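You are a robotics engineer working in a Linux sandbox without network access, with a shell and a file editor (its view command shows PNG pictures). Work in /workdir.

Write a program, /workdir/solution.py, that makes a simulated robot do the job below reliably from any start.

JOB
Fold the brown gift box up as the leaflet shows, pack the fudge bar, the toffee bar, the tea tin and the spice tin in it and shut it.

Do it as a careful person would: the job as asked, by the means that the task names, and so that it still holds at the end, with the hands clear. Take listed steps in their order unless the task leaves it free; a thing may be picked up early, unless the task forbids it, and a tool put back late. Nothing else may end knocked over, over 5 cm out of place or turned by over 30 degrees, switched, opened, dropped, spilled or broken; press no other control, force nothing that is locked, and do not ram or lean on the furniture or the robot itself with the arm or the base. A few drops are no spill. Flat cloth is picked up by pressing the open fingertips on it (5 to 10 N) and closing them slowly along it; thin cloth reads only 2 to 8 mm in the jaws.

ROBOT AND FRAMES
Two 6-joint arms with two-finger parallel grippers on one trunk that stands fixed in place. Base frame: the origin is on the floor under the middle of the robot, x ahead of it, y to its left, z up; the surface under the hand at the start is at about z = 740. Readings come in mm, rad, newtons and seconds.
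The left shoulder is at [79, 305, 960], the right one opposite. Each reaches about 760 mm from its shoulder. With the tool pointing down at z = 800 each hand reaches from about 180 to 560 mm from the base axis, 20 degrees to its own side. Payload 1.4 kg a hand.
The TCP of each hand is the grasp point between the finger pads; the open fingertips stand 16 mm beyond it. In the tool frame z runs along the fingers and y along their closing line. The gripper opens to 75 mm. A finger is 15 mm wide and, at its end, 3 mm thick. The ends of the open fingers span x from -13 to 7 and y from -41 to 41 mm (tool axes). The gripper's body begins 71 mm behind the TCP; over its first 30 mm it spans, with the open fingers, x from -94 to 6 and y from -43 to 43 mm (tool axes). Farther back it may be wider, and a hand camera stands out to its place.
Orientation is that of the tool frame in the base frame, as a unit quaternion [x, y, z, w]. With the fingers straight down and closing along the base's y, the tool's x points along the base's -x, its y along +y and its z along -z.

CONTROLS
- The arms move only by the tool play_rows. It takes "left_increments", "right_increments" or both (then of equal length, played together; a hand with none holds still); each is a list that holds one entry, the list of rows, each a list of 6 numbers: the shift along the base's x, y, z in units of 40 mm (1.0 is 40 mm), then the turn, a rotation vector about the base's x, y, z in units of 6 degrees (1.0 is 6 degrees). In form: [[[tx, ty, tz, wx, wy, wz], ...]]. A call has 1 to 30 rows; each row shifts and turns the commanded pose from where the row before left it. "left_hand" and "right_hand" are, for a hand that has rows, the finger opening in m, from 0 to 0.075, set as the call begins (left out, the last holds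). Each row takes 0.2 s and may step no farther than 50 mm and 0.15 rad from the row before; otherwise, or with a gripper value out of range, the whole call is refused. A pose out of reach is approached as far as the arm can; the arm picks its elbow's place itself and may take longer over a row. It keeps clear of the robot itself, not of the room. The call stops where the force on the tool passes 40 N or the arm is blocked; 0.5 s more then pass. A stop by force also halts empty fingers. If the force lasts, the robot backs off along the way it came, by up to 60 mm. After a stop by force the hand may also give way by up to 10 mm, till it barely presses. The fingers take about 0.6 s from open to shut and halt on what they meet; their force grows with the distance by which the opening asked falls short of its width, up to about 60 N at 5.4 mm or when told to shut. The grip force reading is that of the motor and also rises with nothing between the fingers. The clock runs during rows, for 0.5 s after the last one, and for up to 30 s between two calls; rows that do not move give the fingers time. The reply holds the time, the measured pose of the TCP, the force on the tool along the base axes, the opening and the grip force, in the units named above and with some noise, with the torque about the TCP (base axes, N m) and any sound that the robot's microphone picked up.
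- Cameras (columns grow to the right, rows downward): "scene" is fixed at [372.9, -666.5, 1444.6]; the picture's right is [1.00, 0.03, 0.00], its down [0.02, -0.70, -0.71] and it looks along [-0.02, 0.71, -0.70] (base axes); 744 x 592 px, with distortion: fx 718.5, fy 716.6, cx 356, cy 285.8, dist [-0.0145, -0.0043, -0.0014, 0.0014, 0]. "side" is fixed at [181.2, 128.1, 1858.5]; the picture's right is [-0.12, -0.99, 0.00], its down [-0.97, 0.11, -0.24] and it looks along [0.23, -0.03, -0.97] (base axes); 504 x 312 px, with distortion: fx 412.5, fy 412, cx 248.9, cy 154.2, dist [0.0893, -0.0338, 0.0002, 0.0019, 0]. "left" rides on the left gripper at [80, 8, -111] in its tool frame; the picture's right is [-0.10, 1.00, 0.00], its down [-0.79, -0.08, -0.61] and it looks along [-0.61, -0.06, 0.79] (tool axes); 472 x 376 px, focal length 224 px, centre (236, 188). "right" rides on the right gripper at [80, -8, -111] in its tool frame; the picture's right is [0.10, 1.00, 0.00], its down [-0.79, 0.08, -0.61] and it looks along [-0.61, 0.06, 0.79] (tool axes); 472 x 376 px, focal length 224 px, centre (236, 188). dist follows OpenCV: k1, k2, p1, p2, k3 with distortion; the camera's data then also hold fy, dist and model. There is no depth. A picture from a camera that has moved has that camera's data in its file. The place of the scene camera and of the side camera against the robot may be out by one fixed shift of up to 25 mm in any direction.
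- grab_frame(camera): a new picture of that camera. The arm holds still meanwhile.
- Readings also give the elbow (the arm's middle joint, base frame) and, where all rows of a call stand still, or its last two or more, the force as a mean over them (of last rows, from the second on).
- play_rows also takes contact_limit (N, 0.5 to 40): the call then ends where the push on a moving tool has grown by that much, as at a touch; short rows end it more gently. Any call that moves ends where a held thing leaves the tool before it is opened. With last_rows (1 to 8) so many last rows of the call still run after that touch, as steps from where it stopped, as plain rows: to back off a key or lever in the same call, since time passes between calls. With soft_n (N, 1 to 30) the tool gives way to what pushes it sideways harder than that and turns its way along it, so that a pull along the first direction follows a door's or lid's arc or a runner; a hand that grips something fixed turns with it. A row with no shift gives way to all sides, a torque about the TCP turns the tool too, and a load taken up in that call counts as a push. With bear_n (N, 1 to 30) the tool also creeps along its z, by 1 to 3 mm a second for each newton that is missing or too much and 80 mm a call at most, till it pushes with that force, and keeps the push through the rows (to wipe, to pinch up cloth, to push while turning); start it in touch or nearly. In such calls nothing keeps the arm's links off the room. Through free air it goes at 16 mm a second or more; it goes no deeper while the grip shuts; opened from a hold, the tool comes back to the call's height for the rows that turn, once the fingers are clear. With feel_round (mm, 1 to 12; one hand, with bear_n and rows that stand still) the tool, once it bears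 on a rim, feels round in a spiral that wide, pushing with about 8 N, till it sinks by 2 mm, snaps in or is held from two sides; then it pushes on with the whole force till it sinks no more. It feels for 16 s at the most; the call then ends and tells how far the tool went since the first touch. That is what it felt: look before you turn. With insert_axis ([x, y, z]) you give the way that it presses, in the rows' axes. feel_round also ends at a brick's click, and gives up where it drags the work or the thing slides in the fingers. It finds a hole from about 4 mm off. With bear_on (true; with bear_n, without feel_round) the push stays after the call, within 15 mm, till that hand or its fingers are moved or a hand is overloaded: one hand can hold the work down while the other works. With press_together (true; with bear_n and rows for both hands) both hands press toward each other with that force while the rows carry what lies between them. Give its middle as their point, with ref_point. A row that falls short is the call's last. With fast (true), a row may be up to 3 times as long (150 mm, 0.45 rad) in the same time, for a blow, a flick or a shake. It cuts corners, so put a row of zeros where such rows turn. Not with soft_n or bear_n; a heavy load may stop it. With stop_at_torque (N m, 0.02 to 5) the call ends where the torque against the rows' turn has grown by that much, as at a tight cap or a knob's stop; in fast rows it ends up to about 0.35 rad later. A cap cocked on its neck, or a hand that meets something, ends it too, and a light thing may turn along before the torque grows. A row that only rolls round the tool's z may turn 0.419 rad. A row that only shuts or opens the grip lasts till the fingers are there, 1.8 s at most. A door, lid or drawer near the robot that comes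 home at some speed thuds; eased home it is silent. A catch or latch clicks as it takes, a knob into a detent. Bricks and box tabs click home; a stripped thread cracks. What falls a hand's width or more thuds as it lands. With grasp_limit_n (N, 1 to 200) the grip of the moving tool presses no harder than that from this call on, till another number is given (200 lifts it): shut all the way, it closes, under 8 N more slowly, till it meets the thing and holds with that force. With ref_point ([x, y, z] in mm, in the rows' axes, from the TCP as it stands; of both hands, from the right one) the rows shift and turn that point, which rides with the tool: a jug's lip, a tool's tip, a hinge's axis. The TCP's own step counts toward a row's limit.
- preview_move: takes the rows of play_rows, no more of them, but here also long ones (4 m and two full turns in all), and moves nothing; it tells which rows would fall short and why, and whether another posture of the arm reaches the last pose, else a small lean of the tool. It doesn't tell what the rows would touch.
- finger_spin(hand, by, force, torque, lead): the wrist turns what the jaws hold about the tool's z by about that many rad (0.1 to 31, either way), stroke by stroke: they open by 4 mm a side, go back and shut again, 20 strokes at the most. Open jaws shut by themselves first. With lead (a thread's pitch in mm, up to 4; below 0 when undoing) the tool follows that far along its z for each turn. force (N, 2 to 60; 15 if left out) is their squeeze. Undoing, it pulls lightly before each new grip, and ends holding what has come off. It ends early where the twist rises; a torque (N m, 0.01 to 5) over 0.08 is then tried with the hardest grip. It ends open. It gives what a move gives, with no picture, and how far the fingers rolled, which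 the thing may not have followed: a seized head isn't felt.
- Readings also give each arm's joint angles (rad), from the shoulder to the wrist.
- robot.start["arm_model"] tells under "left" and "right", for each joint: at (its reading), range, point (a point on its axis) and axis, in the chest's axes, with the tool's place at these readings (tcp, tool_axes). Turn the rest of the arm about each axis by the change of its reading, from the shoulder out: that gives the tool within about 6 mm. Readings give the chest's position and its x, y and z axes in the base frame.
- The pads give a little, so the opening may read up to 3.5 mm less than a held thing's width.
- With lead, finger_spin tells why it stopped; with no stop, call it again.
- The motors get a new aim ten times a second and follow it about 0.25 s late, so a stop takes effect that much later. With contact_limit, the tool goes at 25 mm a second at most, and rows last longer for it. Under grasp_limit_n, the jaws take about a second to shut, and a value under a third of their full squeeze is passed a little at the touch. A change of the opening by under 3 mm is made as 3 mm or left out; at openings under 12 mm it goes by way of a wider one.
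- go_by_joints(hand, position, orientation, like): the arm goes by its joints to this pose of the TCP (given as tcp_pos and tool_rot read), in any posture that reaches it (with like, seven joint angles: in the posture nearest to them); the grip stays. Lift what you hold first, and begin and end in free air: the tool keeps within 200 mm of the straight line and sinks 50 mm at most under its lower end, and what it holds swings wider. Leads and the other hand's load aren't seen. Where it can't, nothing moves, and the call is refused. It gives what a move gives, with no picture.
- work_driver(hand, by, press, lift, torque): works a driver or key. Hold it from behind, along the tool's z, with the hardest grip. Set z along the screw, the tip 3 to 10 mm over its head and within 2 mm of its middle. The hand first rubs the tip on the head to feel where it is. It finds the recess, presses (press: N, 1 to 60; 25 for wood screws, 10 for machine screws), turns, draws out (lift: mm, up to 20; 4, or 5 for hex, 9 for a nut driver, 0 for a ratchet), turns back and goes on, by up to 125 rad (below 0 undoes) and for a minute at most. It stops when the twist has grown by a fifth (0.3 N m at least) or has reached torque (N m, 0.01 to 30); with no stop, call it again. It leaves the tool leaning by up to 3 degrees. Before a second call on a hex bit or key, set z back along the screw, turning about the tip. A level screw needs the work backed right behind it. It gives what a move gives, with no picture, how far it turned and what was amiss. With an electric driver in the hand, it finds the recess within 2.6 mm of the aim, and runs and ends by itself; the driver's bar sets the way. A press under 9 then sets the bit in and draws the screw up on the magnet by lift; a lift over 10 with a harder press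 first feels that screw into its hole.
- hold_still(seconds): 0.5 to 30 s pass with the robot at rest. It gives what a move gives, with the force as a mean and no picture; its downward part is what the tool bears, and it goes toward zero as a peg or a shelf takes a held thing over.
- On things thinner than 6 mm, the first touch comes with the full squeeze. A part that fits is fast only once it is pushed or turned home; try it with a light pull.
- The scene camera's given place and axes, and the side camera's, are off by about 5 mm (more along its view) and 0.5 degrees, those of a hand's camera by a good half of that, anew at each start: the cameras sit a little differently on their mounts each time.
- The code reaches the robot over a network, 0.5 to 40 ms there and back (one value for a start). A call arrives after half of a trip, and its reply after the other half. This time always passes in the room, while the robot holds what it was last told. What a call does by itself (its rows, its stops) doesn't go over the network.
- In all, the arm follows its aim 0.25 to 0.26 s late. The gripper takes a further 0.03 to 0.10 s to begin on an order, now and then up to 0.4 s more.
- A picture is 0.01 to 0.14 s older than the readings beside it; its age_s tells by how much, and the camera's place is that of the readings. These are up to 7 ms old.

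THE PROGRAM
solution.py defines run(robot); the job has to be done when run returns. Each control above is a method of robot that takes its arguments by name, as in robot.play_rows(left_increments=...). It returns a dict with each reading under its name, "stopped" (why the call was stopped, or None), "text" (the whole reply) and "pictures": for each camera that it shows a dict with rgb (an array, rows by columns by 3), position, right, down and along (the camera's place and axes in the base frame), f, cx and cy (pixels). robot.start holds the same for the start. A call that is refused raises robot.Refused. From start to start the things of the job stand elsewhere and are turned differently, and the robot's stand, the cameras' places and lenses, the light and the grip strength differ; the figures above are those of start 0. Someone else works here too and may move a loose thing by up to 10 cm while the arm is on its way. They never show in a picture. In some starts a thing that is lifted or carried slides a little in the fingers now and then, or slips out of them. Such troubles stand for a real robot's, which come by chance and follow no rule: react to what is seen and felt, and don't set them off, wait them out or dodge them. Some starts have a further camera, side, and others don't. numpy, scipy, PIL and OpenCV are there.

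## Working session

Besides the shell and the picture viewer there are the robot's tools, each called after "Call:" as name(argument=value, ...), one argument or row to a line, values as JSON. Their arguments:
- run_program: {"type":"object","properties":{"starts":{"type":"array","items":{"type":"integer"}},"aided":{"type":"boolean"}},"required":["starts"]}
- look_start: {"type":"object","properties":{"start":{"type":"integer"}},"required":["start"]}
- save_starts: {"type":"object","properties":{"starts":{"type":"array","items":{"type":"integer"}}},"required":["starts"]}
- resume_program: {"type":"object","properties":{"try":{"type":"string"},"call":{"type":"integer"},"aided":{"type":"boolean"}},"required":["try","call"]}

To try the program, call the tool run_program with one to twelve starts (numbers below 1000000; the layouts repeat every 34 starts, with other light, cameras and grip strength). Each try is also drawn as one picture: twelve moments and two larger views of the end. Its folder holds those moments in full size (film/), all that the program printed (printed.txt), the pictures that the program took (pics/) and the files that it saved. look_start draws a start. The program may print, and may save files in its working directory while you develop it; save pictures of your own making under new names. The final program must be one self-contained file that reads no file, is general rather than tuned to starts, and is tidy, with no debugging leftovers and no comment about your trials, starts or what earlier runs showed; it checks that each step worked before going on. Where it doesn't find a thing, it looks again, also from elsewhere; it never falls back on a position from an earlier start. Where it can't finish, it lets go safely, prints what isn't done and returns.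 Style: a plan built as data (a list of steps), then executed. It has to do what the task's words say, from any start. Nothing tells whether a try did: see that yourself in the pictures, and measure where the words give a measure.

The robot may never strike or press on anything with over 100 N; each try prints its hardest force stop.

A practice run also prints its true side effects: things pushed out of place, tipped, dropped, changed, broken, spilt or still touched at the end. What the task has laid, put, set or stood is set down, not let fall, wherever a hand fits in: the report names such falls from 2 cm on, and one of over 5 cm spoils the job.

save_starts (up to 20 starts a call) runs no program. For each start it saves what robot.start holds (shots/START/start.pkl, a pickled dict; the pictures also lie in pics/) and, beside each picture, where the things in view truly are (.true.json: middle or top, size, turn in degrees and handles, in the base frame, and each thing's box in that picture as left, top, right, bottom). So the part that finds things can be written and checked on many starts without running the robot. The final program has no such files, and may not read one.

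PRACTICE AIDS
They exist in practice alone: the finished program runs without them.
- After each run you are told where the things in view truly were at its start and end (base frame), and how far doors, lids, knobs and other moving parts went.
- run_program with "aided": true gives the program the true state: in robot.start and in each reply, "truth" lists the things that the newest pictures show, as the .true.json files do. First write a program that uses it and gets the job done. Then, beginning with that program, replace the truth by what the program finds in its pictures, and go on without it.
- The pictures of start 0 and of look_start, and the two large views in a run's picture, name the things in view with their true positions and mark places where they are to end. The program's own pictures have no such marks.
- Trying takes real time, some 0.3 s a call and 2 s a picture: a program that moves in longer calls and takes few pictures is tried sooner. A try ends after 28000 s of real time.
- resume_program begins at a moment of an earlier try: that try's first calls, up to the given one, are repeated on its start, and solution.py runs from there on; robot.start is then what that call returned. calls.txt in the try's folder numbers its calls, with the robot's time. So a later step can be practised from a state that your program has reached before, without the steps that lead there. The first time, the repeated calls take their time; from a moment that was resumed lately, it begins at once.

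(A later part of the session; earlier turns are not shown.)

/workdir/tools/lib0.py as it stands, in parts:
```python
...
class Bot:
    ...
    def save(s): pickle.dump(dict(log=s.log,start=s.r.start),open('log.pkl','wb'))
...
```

View /workdir/runs/073_start232/film.png

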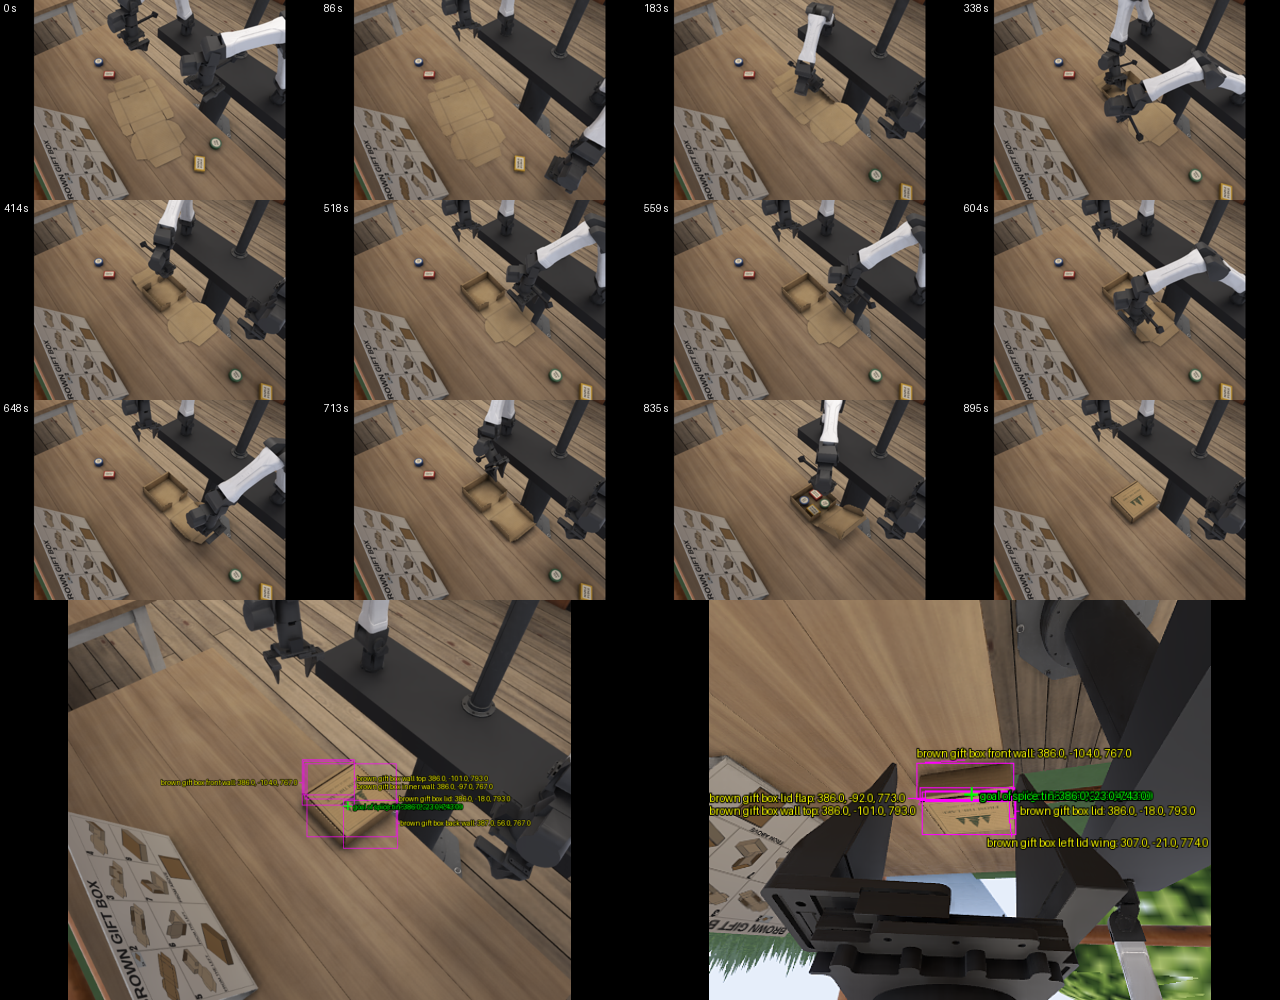

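```bash
cd /workdir && python3 -c "
from PIL import Image
fs=['runs/073_start225/pics/577_left.png','runs/073_start225/pics/602_scene.png','runs/073_start233/pics/628_left.png','runs/073_start233/pics/653_scene.png']
W=Image.new('RGB',(1200,900))
for i,f in enumerate(fs):
    im=Image.open(f).convert('RGB'); im.thumbnail((600,450)); W.paste(im,((i%2)*600,(i//2)*450))
W.save('/tmp/chk.png')
"; sed -n 420,900p solution.py
```

```text
        smooth = cv2.GaussianBlur(self.rgb.astype(np.float32), (0, 0), 0.7)
        self.hue, self.saturation, self.value = cv2.cvtColor(smooth, cv2.COLOR_RGB2HSV).transpose(2, 0, 1)
        red, green, blue = np.log(smooth + 4).transpose(2, 0, 1)
        self.cardness, self.warmth = 2.6 * green - 1.6 * red - blue, red - blue
        spots = self.project(WORK_AREA)
        self.table_warmth = np.percentile([0.45, *read_at(self.warmth, spots[self.shows(spots)])], 85)

    def is_brown(self, warmth):
        """Whether a colour can be that of the card or the table."""
        return (warmth > max(self.table_warmth - 0.29, 0.15)) & (warmth < self.table_warmth + 0.46)

    def pixels(self, points):
        """Where points in the camera's axes are shown."""
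        x, y = (points[..., k] / np.maximum(points[..., 2], 10) for k in (0, 1))
        (k1, k2, p1, p2, k3), r = self.distortion, np.minimum(x * x + y * y, 1)
        gain = 1 + r * (k1 + r * (k2 + r * k3)) + 2 * (p1 * y + p2 * x)
        return np.stack([x * gain + p2 * r, y * gain + p1 * r], -1) * self.focal + self.middle

    def project(self, points):
        return self.pixels(place(inverse(self.pose), points))

    def shows(self, pixels, border=4):
        return ((pixels > border) & (pixels < np.array(self.rgb.shape[1::-1]) - 1 - border)).all(-1)

    def cast(self, points, height=0):
        """Where the lines of sight through points meet a level over the table."""
        eye = self.pose[:3, 3]
        return eye + (points - eye) * (eye[2] - TABLE - height) / np.maximum(eye[2] - points[..., 2:], 1)


def read_at(layer, pixels, order=1):
    return map_coordinates(layer, [pixels[..., 1], pixels[..., 0]], order=order, mode='nearest')


def silhouette(shape, poses, to_pixels):
    mask = np.zeros(shape, np.uint8)
    for pose, panel in zip(poses, PANELS.values()):
        for height in (-CARD / 2, 0, CARD / 2):
            corners = to_pixels(place(pose, [(*corner, height) for corner in panel.outline]))
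            cv2.fillPoly(mask, [np.round(corners * 8).astype(np.int32)], 1, shift=3)
    return mask


def search_box(picture, box, angles, turns, radius):
    """The best place for the box within a radius, by the contrast along its outline."""
    cell, half = 4, 100
    count = half + int(radius / cell)
    grid = np.stack(np.meshgrid(*[np.arange(-count, count + 1) * cell] * 2, [0]), -1)[:, :, 0] + box[:3, 3]
    pixels = picture.project(grid)
    usable = (picture.shows(pixels) & picture.is_brown(read_at(picture.warmth, pixels))).astype(np.float32)
    values = read_at(cv2.GaussianBlur(picture.cardness, (0, 0), 1), pixels)
    level = np.median(values[usable > 0]) if usable.any() else 0
    values = np.clip(values - level, -0.12, 0.12) * usable
    values -= cv2.GaussianBlur(values, (0, 0), 5) / (cv2.GaussianBlur(usable, (0, 0), 5) + 1e-3) * usable
    found, poses = [], panel_poses(angles)
    for angle in turns:
        turned = nudged(box, (0, 0, angle))
        mask = silhouette((2 * half + 1,) * 2, turned @ poses, lambda points: (picture.cast(points) - box[:3, 3])[:, :2] / cell + half)
        _, score, _, spot = cv2.minMaxLoc(cv2.matchTemplate(values, mask.astype(np.float32), cv2.TM_CCORR))
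        found.append((frame(origin=(*(np.array(spot) + half - count) * cell, 0)) @ turned, score))
    return max(found, key=lambda entry: entry[1])[0]


def trace_outline(picture, poses, reach):
    """Follows the expected outline and finds the true edge within reach pixels of it.

    Gives the samples' points and panels, the outward normals in the picture, how far out the edge is (nan if unseen),
    and each sample's worth, which is less where several edges lie in one line of sight.
    """
    mask = silhouette(picture.cardness.shape, poses, picture.pixels)
    middle, ahead, above = (picture.pixels(place_each(poses[RIM_PANEL], RIM + step)) for step in (0, RIM_WAY, UP))
    along = unit(ahead - middle)
    normal, depth = along[:, ::-1] * (1, -1), norm(above - middle)[:, None] * CARD / 2 + 2
    normal *= np.where(read_at(mask, middle + normal * depth, 0), -1, 1)[:, None]
    points = RIM + np.sign(((above - middle) * normal).sum(1))[:, None] * UP * CARD / 2
    spots = picture.pixels(place_each(poses[RIM_PANEL], points))
    covered = np.array([read_at(mask, spots + normal * k, 0) for k in (-6, -3, 2, 4, 7)]).T
    keep = picture.shows(spots, 6) & (covered == (1, 1, 0, 0, 0)).all(1)
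    points, panels, spots, normal, along, pitch = (each[keep] for each in (points, RIM_PANEL, spots, normal, along, norm(ahead - middle)))
    steps = np.arange(-reach - 6, reach + 7)
    strips = spots[:, None, None] + normal[:, None, None] * steps[:, None, None] + along[:, None, None] * np.arange(-2, 3)[:, None]
    profile, warmth = read_at(picture.cardness, strips).mean(2), read_at(picture.warmth, strips).mean(2)
    foreign = maximum_filter1d(~picture.is_brown(warmth), 7, axis=1)[:, 6:-6]
    blur = 3 if reach > 10 else 1.6
    drop = -gaussian_filter1d(profile, blur, order=1, axis=1)[:, 6:-6] * blur * 2.5
    peaks = (drop[:, 1:-1] >= drop[:, :-2]) & (drop[:, 1:-1] > drop[:, 2:]) & (drop[:, 1:-1] > 0.025) & ~foreign[:, 1:-1]
    best = (peaks * np.minimum(drop[:, 1:-1], 0.09) * (1 - 0.4 * (steps[7:-7] / reach) ** 2)).argmax(1) + 1
    before, top, after = (drop[np.arange(len(best)), best + k] for k in (-1, 0, 1))
    offset = np.where(peaks.any(1), best - reach + 0.5 * (before - after) / np.minimum(before - 2 * top + after, -1e-9), np.nan)
    keep = peaks.any(1) & (abs(offset) < 2) | ~foreign[:, reach] | peaks.any(1) & (reach > 10)
    lengthwise, crosswise = (abs(axis @ spots.T - (axis * spots).sum(1)[:, None]) for axis in (along, normal))
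    layers = (np.maximum(1 - lengthwise / (RIM_PITCH * pitch[:, None] + 0.01), 0) * (crosswise < 4)).sum(1)
    return points[keep], panels[keep], normal[keep], offset[keep], np.minimum(2 / layers, 1)[keep]


def match_box(pictures, box, angles, loose=(), box_play=(30, 10), reaches=(20, 14, 9, 6, 4), slack=1):
    """Fits the box's place, the angles of the loose panels and the cameras' poses to the outline in some pictures."""
    play = np.concatenate([box_play[:1], box_play, [15] * len(loose), *[np.repeat(p.play, 3) * slack for p in pictures]]) + 1e-3
    values, shared = np.zeros(len(play)), 3 + len(loose)

    def state(values, number=0):
        moved = nudged(box, values)
        bent = {**angles, **{name: angles[name] + more for name, more in zip(loose, values[3:])}}
        camera = pictures[number].pose @ FOCUS @ twist(values[shared + 6 * number:][:6]) @ inverse(FOCUS)
        return moved, bent, camera, inverse(camera) @ moved @ panel_poses(bent)

    def measure(number, reach):
        picture, own = pictures[number], np.r_[:shared, shared + 6 * number + np.arange(6)]
        points, panels, normal, offset, worth = trace_outline(picture, state(values, number)[3], reach)
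        shown = [(picture.pixels(place_each(state(values + step, number)[3][panels], points)) * normal).sum(1)
                 for step in (0, *np.eye(len(play))[own] / 10)]
        return (shown[1:] - shown[0]).T @ np.eye(len(play))[own] * 10, offset, worth

    for reach in reaches:
        slopes, offset, worth = map(np.concatenate, zip(*(measure(number, reach) for number in range(len(pictures)))))
        found, offset, change = np.isfinite(offset), np.nan_to_num(offset), np.zeros(len(play))
        for scale in np.geomspace(reach / 2, max(reach / 8, 0.7), 6):
            weights = found / (1 + ((offset - slopes @ change) / scale) ** 2) / (4 * scale) ** 2
            sharpness = slopes.T @ (slopes * weights[:, None]) + np.diag(play ** -2)
            change = np.linalg.solve(sharpness, slopes.T @ (weights * offset) - values / play ** 2)
        values = values + change
    good = found & (abs(offset - slopes @ change) < 1.8)
    return Match(*state(values)[:3], np.linalg.inv(sharpness), worth @ good, worth @ ~good, ((values / play)[shared:] ** 2).sum())


def merit(match):
    return match.seen - match.missed - 3 * match.strain


def sight_cut_edge(picture, box, angles, panel):
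    """The angle of a side, an ear or a wing by its upper edge, where the open flutes of the card look speckled."""
    speckle = abs(cv2.cornerMinEigenVal(picture.value / np.percentile(picture.value[:200], 70), 5)) ** 0.5
    number, choices = list(PANELS).index(panel), range(-70, 135) if panel.endswith('ear') else range(25, 120)
    edge, slips = RIM[(RIM_PANEL == number) & (abs(RIM[:, 0]) > 121)], np.outer(range(-4, 5), box[:3, 1])[:, None]
    points = np.array([place(box @ panel_poses({**angles, panel: angle})[number], edge) + slips for angle in choices])
    pixels = picture.project(points)
    scores = (np.tanh(read_at(speckle, pixels) / 0.1) * picture.shows(pixels)).mean(2).max(1)
    require(scores.max() > 1.5 * np.median(scores), f'the {panel} is not in sight')
    return choices[scores.argmax()]


def corners_of(sweet):
    turns = np.arange(0, 360, 15)
    plan = np.c_[cos(turns), sin(turns)] if sweet.round else np.array(list(product((-1, 1), repeat=2)))
    return np.array([(x / 2, y / 2, z) for x, y in plan for z in (0, 1)]) * sweet.size


def patches_of(picture, sweet):
    """The outlines of the patches of a sweet's colour, for several limits of saturation."""
    tinted = ((picture.hue - sweet.hues[0]) % 360 < np.ptp(sweet.hues)) & (picture.value > 20)
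    for limit in sweet.saturation + np.linspace(-0.1, 0.1, 5):
        mask = cv2.morphologyEx(np.uint8(tinted & (picture.saturation > limit)), cv2.MORPH_CLOSE, np.ones((3, 3)))
        yield from (outline[:, 0] for outline in cv2.findContours(mask, cv2.RETR_LIST, cv2.CHAIN_APPROX_NONE)[0] if len(outline) > 40)


def sight_sweet(picture, sweet):
    """The sites of the patches that have a sweet's colour and shape; one without the white label has to fit closely."""
    turns, corners, found = np.arange(0, 360, 10), corners_of(sweet), []
    ways, label = np.array([cos(turns), sin(turns)]), list(product(range(-12, 13, 4), range(-12, 13, 4), sweet.size[2:]))
    pale = picture.value * (1 - picture.saturation)
    for outline in patches_of(picture, sweet):
        ray = picture.pose[:3, :3] @ (*(outline.mean(0) - picture.middle) / picture.focal, 1)
        depth = (picture.pose[2, 3] - TABLE - 12) / max(-ray[2], 0.01)
        spot, scale, extent = picture.pose[:3, 3] + ray * depth, depth / picture.focal[0], (outline @ ways).max(0) + 0.3
        if not (140 < spot[0] < 820 and abs(spot[1]) < 720 and 35 < np.ptp(outline, 0).max() * scale < 120):
            continue

        def errors(values):
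            return ((picture.project(place(on_table(*values), corners)) @ ways).max(0) - extent) * scale

        fits = [least_squares(errors, (*spot[:2], yaw), loss='soft_l1', max_nfev=15) for yaw in (10, 70, 130)[2 * sweet.round:]]
        best = min(fits, key=lambda fit: fit.cost)
        top = picture.project(place(on_table(*best.x), label))
        white = (read_at(picture.saturation, top) < 0.33) & (read_at(pale, top) > 1.5 * np.percentile(read_at(pale, outline), 40))
        found.append(Sighting(on_table(*best.x), abs(best.fun).mean() + 6 * (white.mean() < 0.4)))
    return sorted((sighting for sighting in found if sighting.misfit < 7.5), key=lambda sighting: sighting.misfit)


# ---------------------------------------------------------------- looking

FLAT = dict.fromkeys(PANELS, 0.0)
Shot = namedtuple('Shot', 'picture joints on_tool')
FINGERTIPS = [(4.7, -40, 14.8), (4.7, 39.6, 14.8)]
SWAYING = {'near side': 15, 'far side': 15, 'back wall': 0}
LOOKOUTS = [(330, 450, 10), (330, 170, 10), (320, 130, -12), (320, 380, -12), (430, 330, 25)]


def is_sound(match):
    return match.seen > max(35, match.missed)


def line_up(picture, box):
    """Corrects a camera's pose by the flat blank in its picture."""
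    starts = [nudged(box, (x, y, 0)) for x, y in ((0, 0), *product((-16, 16), repeat=2))]
    match = max((match_box([picture], start, FLAT, box_play=(0, 0)) for start in starts), key=merit)
    picture.pose = box @ inverse(match.box) @ match.camera


def sight_fingertips(pictures):
    """The pixels of the tips of the open fingers, which are dark and stay put in all pictures of their hand's camera."""
    value, tips = np.median([picture.value for picture in pictures], 0), []
    for left in 140, 235:
        window = cv2.resize(value[135:195, left:left + 95], None, fx=4, fy=4, interpolation=cv2.INTER_CUBIC)
        _, patches, sizes, _ = cv2.connectedComponentsWithStats(np.uint8(window < np.percentile(window, (3, 50)).mean()))
        tips.append(np.argwhere(patches == 1 + sizes[1:, 4].argmax())[:500].mean(0)[::-1] / 4 + (left, 135) - 0.375)
    return np.array(tips)


def fit_arms(shots, box):
    """Sets the arms' errors so that they explain their cameras' views of the blank; gives its place and the worst misfit."""
    play, views = np.diag(np.repeat([0.7, 0.2], 3) ** 2), {}
    for arm in shots:
        matches = [(shot, match_box([shot.picture], box, FLAT, box_play=(0, 0))) for shot in shots[arm]]
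        views[arm] = [(shot, inverse(match.camera @ FOCUS) @ box, np.linalg.inv(np.linalg.cholesky(match.spread[3:, 3:] / 4 + play)))
                      for shot, match in matches if match.seen > max(40, 1.5 * match.missed)]
        require(len(views[arm]) > 1, f'the {arm.name} camera does not make out the blank')
    tips = {arm: sight_fingertips([shot.picture for shot in shots[arm]]) for arm in shots}

    def misfits(arm, blank):
        shot = shots[arm][0]
        parts = [2 * np.ravel(shot.picture.pixels(place(inverse(shot.on_tool @ arm.mount), FINGERTIPS)) - tips[arm])]
        for shot, to_camera, whiten in views[arm]:
            shift, spin = gap(np.eye(4), to_camera @ inverse(blank) @ arm.true_pose(shot.joints) @ shot.on_tool @ arm.mount @ FOCUS)
            parts.append(whiten @ np.r_[shift, np.degrees(spin)])
        return np.concatenate(parts)

    def errors(values):
        for arm, own in zip(shots, np.split(values[3:], 2)):
            arm.assume(own)
        misfit = np.concatenate([misfits(arm, nudged(box, values)) for arm in shots])
        return np.r_[values[3:], np.sign(misfit) * 2 * np.log1p(misfit ** 2 / 4) ** 0.5]

    values = least_squares(errors, np.zeros(3 + 2 * len(ERROR_SPREAD)), ftol=1e-4, max_nfev=30).x
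    errors(values)
    return nudged(box, values), max(np.median(abs(misfits(arm, nudged(box, values)))) + (len(views[arm]) < 4) for arm in shots)


class Looking:
    """Finds and follows the box and the sweets."""

    def picture(self, arm=None):
        """A new picture by an arm's camera, or else by the scene camera."""
        camera = arm.name if arm else 'scene'
        picture = Picture(self.robot.grab_frame(camera=camera)['pictures'][camera])
        if arm:
            picture.pose = arm.pose @ inverse(arm.read) @ picture.given @ arm.mount
        if self.scene is not None:
            picture.pose, picture.play = (picture.pose, (0.7, 0.25)) if arm else (self.scene, (2.5, 0.1))
        return picture

    def pictures_around(self, arms):
        """Pictures of the whole table, one by one, from more and more places."""
        yield self.picture()
        for arm in arms:
            self.park(self.other(arm))
            for x, y, lean in LOOKOUTS:
                self.hands.travel(arm, arm.nearest(way(on_table(x, arm.side * y, 90), (0, 0, 195), lean=lean)), 195, grip=0)
                yield self.picture(arm)
            self.park(arm)

    def find_blank(self):
        self.scene = None
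        self.park(*self.hands.arms)
        for picture in self.pictures_around(self.hands.arms):
            places = (search_box(picture, on_table(450, y, 0), FLAT, range(0, 360, 5), 170) for y in (-170, 0, 170))
            match = max((match_box([picture], box, FLAT, reaches=(9, 6, 4, 4)) for box in places), key=merit)
            if match.seen > max(70, 1.5 * match.missed):
                self.mirror = np.sign(match.box[1, 1])
                self.box = match.box @ np.diag([self.mirror, 1, 1, 1])
                return
        raise Trouble('the flat box is not in sight')

    def viewpoints(self, arm, count=7):
        """Postures, as unlike as can be, in which an arm keeps to its own side and its camera sees much of the blank."""
        toward, rim, options = -arm.side * heading(place(self.box, (0, 60, 0)) - arm.base), self.rim()[::4], []
        picture = Picture(self.robot.start['pictures'][arm.name])
        for joints in np.radians(self.dice.uniform((toward - 30, 0, 40, -10, 55, -100), (toward + 30, 65, 130, 82, 125, 100), (4000, 6))):
            pose = arm.chain(joints)[0]
            x, y, z = place(pose, [TIP, (-44, 0, -130), (80, 0, -111)]).T
            if 90 < z[0] - TABLE < 170 and pose[2, 2] < -0.7 and x.max() < 560 and (y * arm.side).min() > -70 and arm.room(joints) > 5:
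                picture.pose = pose @ arm.camera
                pixels = picture.project(rim)
                clear = picture.shows(pixels, 15) & (pixels[:, 1] < np.maximum(150, 80 + abs(pixels[:, 0] - 236)))
                options.append((clear @ norm(rim - picture.pose[:3, 3]) ** -0.5, joints))
        require(len(options) > count, f'the {arm.name} camera cannot get a view of the blank')
        good = [joints for _, joints in sorted(options, key=lambda option: -option[0])[:max(count, len(options) // 3)]]
        chosen = good[:1]
        while len(chosen) < count:
            chosen.append(max(good, key=lambda joints: norm((joints - chosen) * (1, 1, 1, 1, 1.5, 0.6)).min()))
        return sorted(chosen, key=lambda joints: joints[5] * arm.side)

    def circle_blank(self, arm):
        shots = []
        for joints in self.viewpoints(arm):
            self.hands.travel(arm, Way(arm.true_pose(joints)), 70, grip=75)
            picture = self.picture(arm)
            picture.play = (15, 3)
            line_up(picture, self.box)
            shots.append(Shot(picture, arm.joints, inverse(arm.read) @ picture.given))
        self.park(arm)
        return shots

    def calibrate(self):
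        """Finds the flat blank and uses it as a gauge for the errors of the arms' readings and of the cameras' poses."""
        self.find_blank()
        self.park(*self.hands.arms)
        before, shots = self.picture(), {arm: self.circle_blank(arm) for arm in self.hands.arms}
        for _ in range(3):
            self.box, misfit = fit_arms(shots, self.box)
            for arm in shots:
                arm.pose, arm.goal = arm.true_pose(arm.joints), Way(arm.true_pose(arm.aim))
                for picture, joints, on_tool in shots[arm]:
                    picture.pose, picture.play = arm.true_pose(joints) @ on_tool @ arm.mount, (6, 1.5)
        line_up(before, self.box)
        first, after = match_box([before], self.box, FLAT, box_play=(0, 0), reaches=(9, 6, 4, 4)), self.picture()
        after.pose, after.play = first.camera, (0, 0)
        again = match_box([after], self.box, FLAT, box_play=(0, 0), reaches=(4,))
        require(misfit < 1.5 and again.seen > 0.7 * first.seen - 10, 'the views of the blank do not agree')
        self.scene = first.camera if is_sound(first) else before.given

    def look(self, arm, guesses=(), edges=(), pinned=False):
        """Updates the box's place from an arm's camera and the scene camera.

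        Each guess is a list of ways in which some panels may be bent; the one that fits best is taken and refined.
        The panels named as edges are measured by their cut edges. A pinned box that the hands hide is taken to have stayed put.
        """
        pictures, angles = [self.picture(arm), self.picture()], dict(self.angles)
        swaying = [panel for panel, least in SWAYING.items() if least < abs(angles[panel]) != 90]

        def best_fit(boxes):
            by_scene = match_box(pictures[1:], self.box, angles, swaying).box
            fits = [match_box(pictures, box, angles, swaying, reaches=(6, 4, 4)) for box in (self.box, by_scene)]
            fits += [match_box(pictures, box, angles, swaying) for box in boxes]
            return max(fits, key=lambda fit: merit(fit) - min(35, 0.3 * norm(gap(self.box, fit.box)[0]) ** 2))

        match = best_fit([self.box])
        if match.seen < 2 * match.missed + 20:
            places = [search_box(picture, self.box, angles, range(-40, 41, 5), radius) for picture in pictures for radius in (50, 140)]
            match = best_fit([self.box, *places])
        for panel in edges:
            angles[panel] = sight_cut_edge(pictures[0], match.box, angles, panel) + 0.01
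        for bends in guesses:
            best = max((match_box(pictures, match.box, {**angles, **bend}, sorted({*bend, *swaying}), (3, 1), (14, 9, 6, 4), 4)
                        for bend in bends), key=merit)
            angles.update({panel: best.angles[panel] for panel in bends[0]})
        if guesses or edges:
            match = best_fit([self.box, match.box])
        require(pinned or is_sound(match), 'the box does not look as it should')
        self.box, self.angles = match.box if is_sound(match) else self.box, angles

    def overlook(self, hand, y):
        """Brings a hand over the box's middle line, from where raised panels stand out against the table."""
        arm = self.arm(hand)
        self.park(self.other(arm))
        self.hands.travel(arm, arm.nearest(way(self.site((0, y), (1, 0), (0, ENDS[hand])), (0, 0, 110))), 100, grip=0)
        return arm

    def inspect(self, hand, y, guesses=(), edges=()):
        self.look(self.overlook(hand, y), guesses, edges)

    def spot_sweets(self, picture, names):
        """Notes where a picture shows some sweets; gives those that it does not show."""
        sightings = {name: sight_sweet(picture, SWEETS[name]) for name in names}
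        self.sweets.update({name: found[0].site for name, found in sightings.items() if found})
        return [name for name in names if not sightings[name]]

    def find_sweets(self, names=SWEETS):
        known = [self.sweets[name][1, 3] for name in names if name in self.sweets]
        for picture in self.pictures_around(sorted(self.hands.arms, key=lambda arm: -arm.side * sum(known))):
            names = self.spot_sweets(picture, names)
            if not names:
                return
        raise Trouble(f'the {names[0]} is not in sight')


# ---------------------------------------------------------------- folding

ENDS = {'front': -1, 'lid': 1}
SIDE_HOLDS = [('lid', 35), ('front', -25), ('lid', 55), ('front', -55), ('lid', 0), ('front', 0)]
FRONT = ('front wall', 'wall top', 'inner wall')
FRONT_STATES = [(90, 90, 90), (52, 50, 42), (20, 40, 30), (45, 15, 5), (22, 0, 0)]
LID_UP, LID_DOWN = [(30, 0), (46, 20), (48, 46), (70, 40)], [(88, 68), (88, 80), (88, 91)]
BLANK_MIDDLE, BLANK_RADIUS = 70, 170
NEAREST_STAND = 360
Pin = namedtuple('Pin', 'y tilt lean')


def ray(angle):
    return np.array([cos(angle), 0, sin(angle)])


def spring_back(angle):
    """The angle that a crease keeps after it has been folded so far."""
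    return 0.585 * (angle - 12)


def width_of(panel):
    return (np.subtract(PANELS[panel].outline, PANELS[panel].crease) @ PANELS[panel].out).max()


def on_lid(back, lid, along):
    """A point on the outside of the lid, in the axes of the back crease."""
    return UP * CARD / 2 + 51 * ray(back) + along * ray(back + lid) + 4 * ray(back + lid - 90)


def bends(panel, *angles):
    return [{panel: angle} for angle in angles]


class Folding:
    """The hand work on the card. The 'front' hand works at the front wall's end of the box, the 'lid' hand at the other."""

    def site(self, origin, out, along):
        """Axes on the table at a place of the blank."""
        return self.box @ frame(np.array([[*out, 0], [*along, 0], UP]).T, (*origin, 0))

    def crease(self, panel, hand=None, at=0):
        """Axes on a crease: x outward over the panel, y along the crease toward the hand's camera."""
        (x, y), out = PANELS[panel].crease, PANELS[panel].out
        return self.site((x, at), out, (0, ENDS[hand])) if out[0] else self.site((at, y), out, (-1, 0))

    def stand(self, x, aside=100):
        """The pose in which the box lies across in front of the robot, with the middle of its floor at x."""
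        return frame(np.diag([1, self.mirror, 1]), (x, -self.mirror * aside, TABLE))

    def rim(self):
        return place_each((self.box @ panel_poses(self.angles))[RIM_PANEL], RIM)

    def travel(self, arm, goal, grip=None):
        self.hands.travel(arm, goal, max(70, self.rim()[:, 2].max() - TABLE + 25), grip)

    def park(self, *arms):
        for arm in arms:
            goal = way(on_table(330, arm.side * 320, 90 - 70 * arm.side), (0, 0, 190), lean=20)
            shift, spin = gap(arm.goal.pose, goal.pose)
            if norm(shift) > 45 or norm(spin) > 0.3:
                self.hands.travel(arm, goal, 190, grip=75)

    def approach(self, arm, goal, grip):
        """Goes to a goal that is given in terms of the box's place, until the box is seen to be still there."""
        for _ in range(3):
            aim = goal()
            self.travel(arm, arm.nearest(aim), grip)
            self.look(arm, pinned=self.other(arm).goal.wrench.any())
            if norm(gap(aim.pose, goal().pose)[0]) < 20:
                return
        raise Trouble('the box does not stay put')

    def pry(self, arm, crease, width, strokes, load):
        """Raises the edge of a flat panel: one fingertip pins the card, the other bites the edge and rolls up.

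        Gives the narrowest opening that the jaws came to.
        """
        move, foot, openings = self.hands.move, width - 69, [75]

        def stance(roll, opening=75, press=0, brace=0, share=0.0):
            return way(crease, (foot, 0, CARD), roll, 0, opening / 2, (-brace, 0, -press), opening * share)

        def stroke(first, roll, bite):
            share = 0.12 if first else 0.02
            move(arm, stance(first, 75, load, 1, share), grip=75, swing=6)
            move(arm, [stance(first, 75, load, 2, share), stance(first, 69, load, bite / 2, share)], grip=0, grasp_limit_n=bite, rest=1)
            for angle in range(8, roll + 1, 8):
                goal = stance(angle, arm.width - 2, load, bite / 2)
                if arm.width > 45 and arm.margin([goal]) > 3:
                    move(arm, goal, swing=2.7)
            openings.append(arm.width)
            move(arm, stance(np.degrees(np.arcsin(crease[:3, 0] @ arm.goal.pose[:3, 2])), 70, load, 2), grip=70)

        move(arm, way(crease, (width - 32, 0, 15)), step=15)
        move(arm, stance(-2.5), step=6)
        with suppress(Trouble):
            for first, (roll, bite) in zip((-2.5, 0), strokes):
                stroke(first, roll, bite)
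        move(arm, stance(0), swing=6, grip=75)
        return min(openings)

    def pinch(self, panel, hand, at, lean=0):
        """Shuts the jaws on a raised panel, which stands it up between them; gives the hand's way for each angle of the fold.

        On a shallow panel the fingers point a little inward, so that its edge does not slip off the outer one.
```

View /tmp/chk.png

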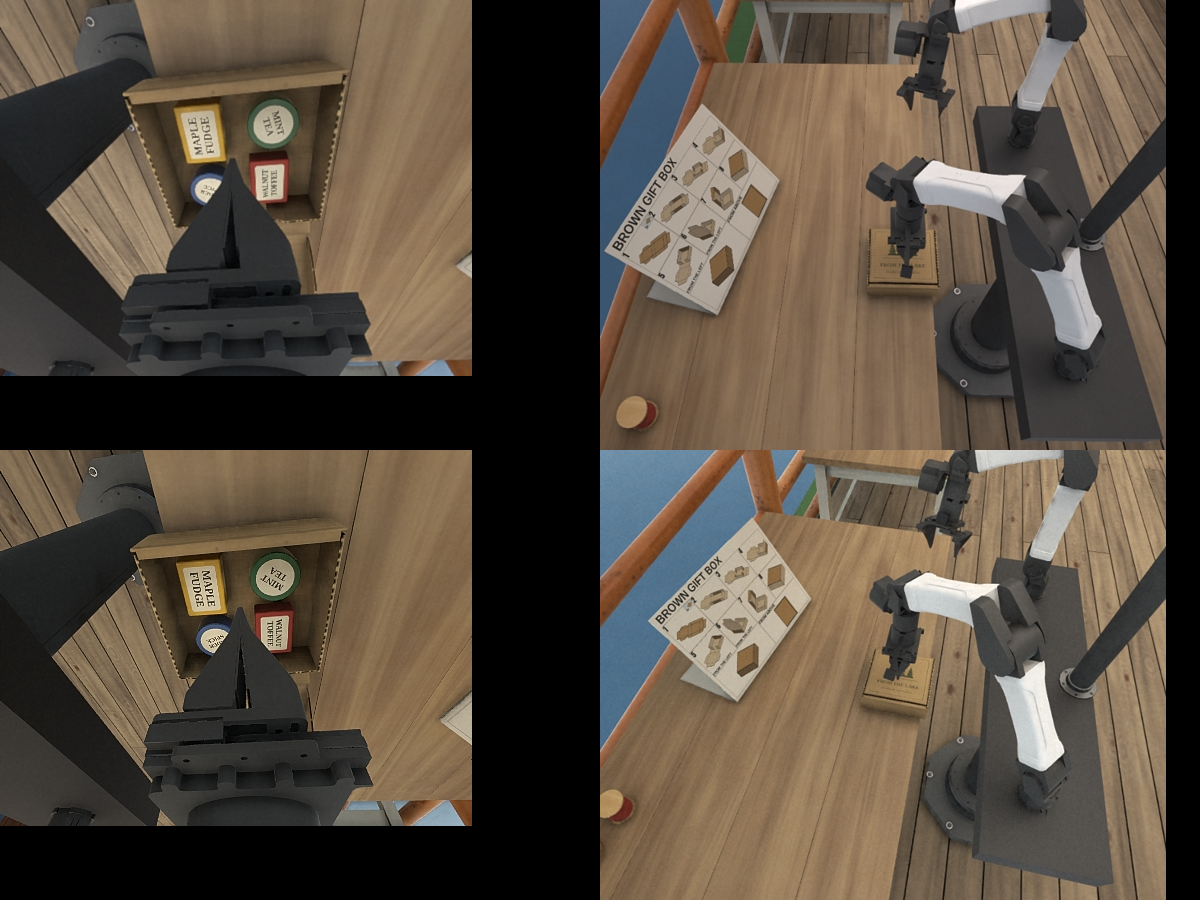

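```bash
cd /workdir && head -50 runs/073_start230/calls.txt | cut -c1-220; echo; for s in 227 228 229 230 233 234 235; do echo == $s; grep -n -i -E "stop|go_by_joints" runs/073_start$s/calls.txt | cut -c1-200 | head -14; done
```

```text
1 3.4 s play_rows
2 6.8 s play_rows
3 6.8 s grab_frame
4 7.7 s grab_frame
5 11.0 s play_rows
6 11.0 s grab_frame
7 13.4 s play_rows
8 13.5 s grab_frame
9 16.5 s play_rows
10 16.5 s grab_frame
11 18.5 s play_rows
12 19.2 s go_by_joints
13 20.0 s go_by_joints
14 21.1 s play_rows
15 22.7 s play_rows
16 24.0 s play_rows
17 25.6 s play_rows
18 26.9 s play_rows
19 30.9 s play_rows
20 30.9 s grab_frame
21 31.8 s grab_frame
22 36.1 s play_rows
23 36.1 s grab_frame
24 39.8 s play_rows
25 39.9 s grab_frame
26 42.3 s play_rows
27 42.3 s grab_frame
28 45.4 s play_rows
29 45.4 s grab_frame
30 49.9 s play_rows
31 49.9 s grab_frame
32 52.8 s play_rows
33 52.8 s grab_frame
34 55.4 s play_rows
35 56.1 s go_by_joints
36 56.9 s go_by_joints
37 58.0 s play_rows
38 59.6 s play_rows
39 60.9 s play_rows
40 62.5 s play_rows
41 63.8 s play_rows
42 68.4 s play_rows
43 68.4 s grab_frame
44 69.4 s grab_frame
45 73.1 s play_rows
46 73.1 s grab_frame
47 76.0 s play_rows
48 76.0 s grab_frame
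49 79.0 s play_rows
50 79.1 s grab_frame

== 227
119:119 182.6 s go_by_joints
120:120 183.4 s go_by_joints
563:563 817.0 s go_by_joints
564:564 817.7 s go_by_joints
== 228
334:334 497.9 s go_by_joints
335:335 498.6 s go_by_joints
== 229
68:68 114.0 s go_by_joints
69:69 114.7 s go_by_joints
== 230
12:12 19.2 s go_by_joints
13:13 20.0 s go_by_joints
35:35 56.1 s go_by_joints
36:36 56.9 s go_by_joints
52:52 82.2 s go_by_joints
203:203 313.0 s go_by_joints
204:204 313.7 s go_by_joints
== 233
538:538 793.4 s go_by_joints
539:539 794.2 s go_by_joints
== 234
339:339 485.1 s go_by_joints
340:340 485.8 s go_by_joints
== 235
305:305 462.6 s go_by_joints
306:306 463.3 s go_by_joints
313:313 474.2 s go_by_joints
314:314 474.9 s go_by_joints
```

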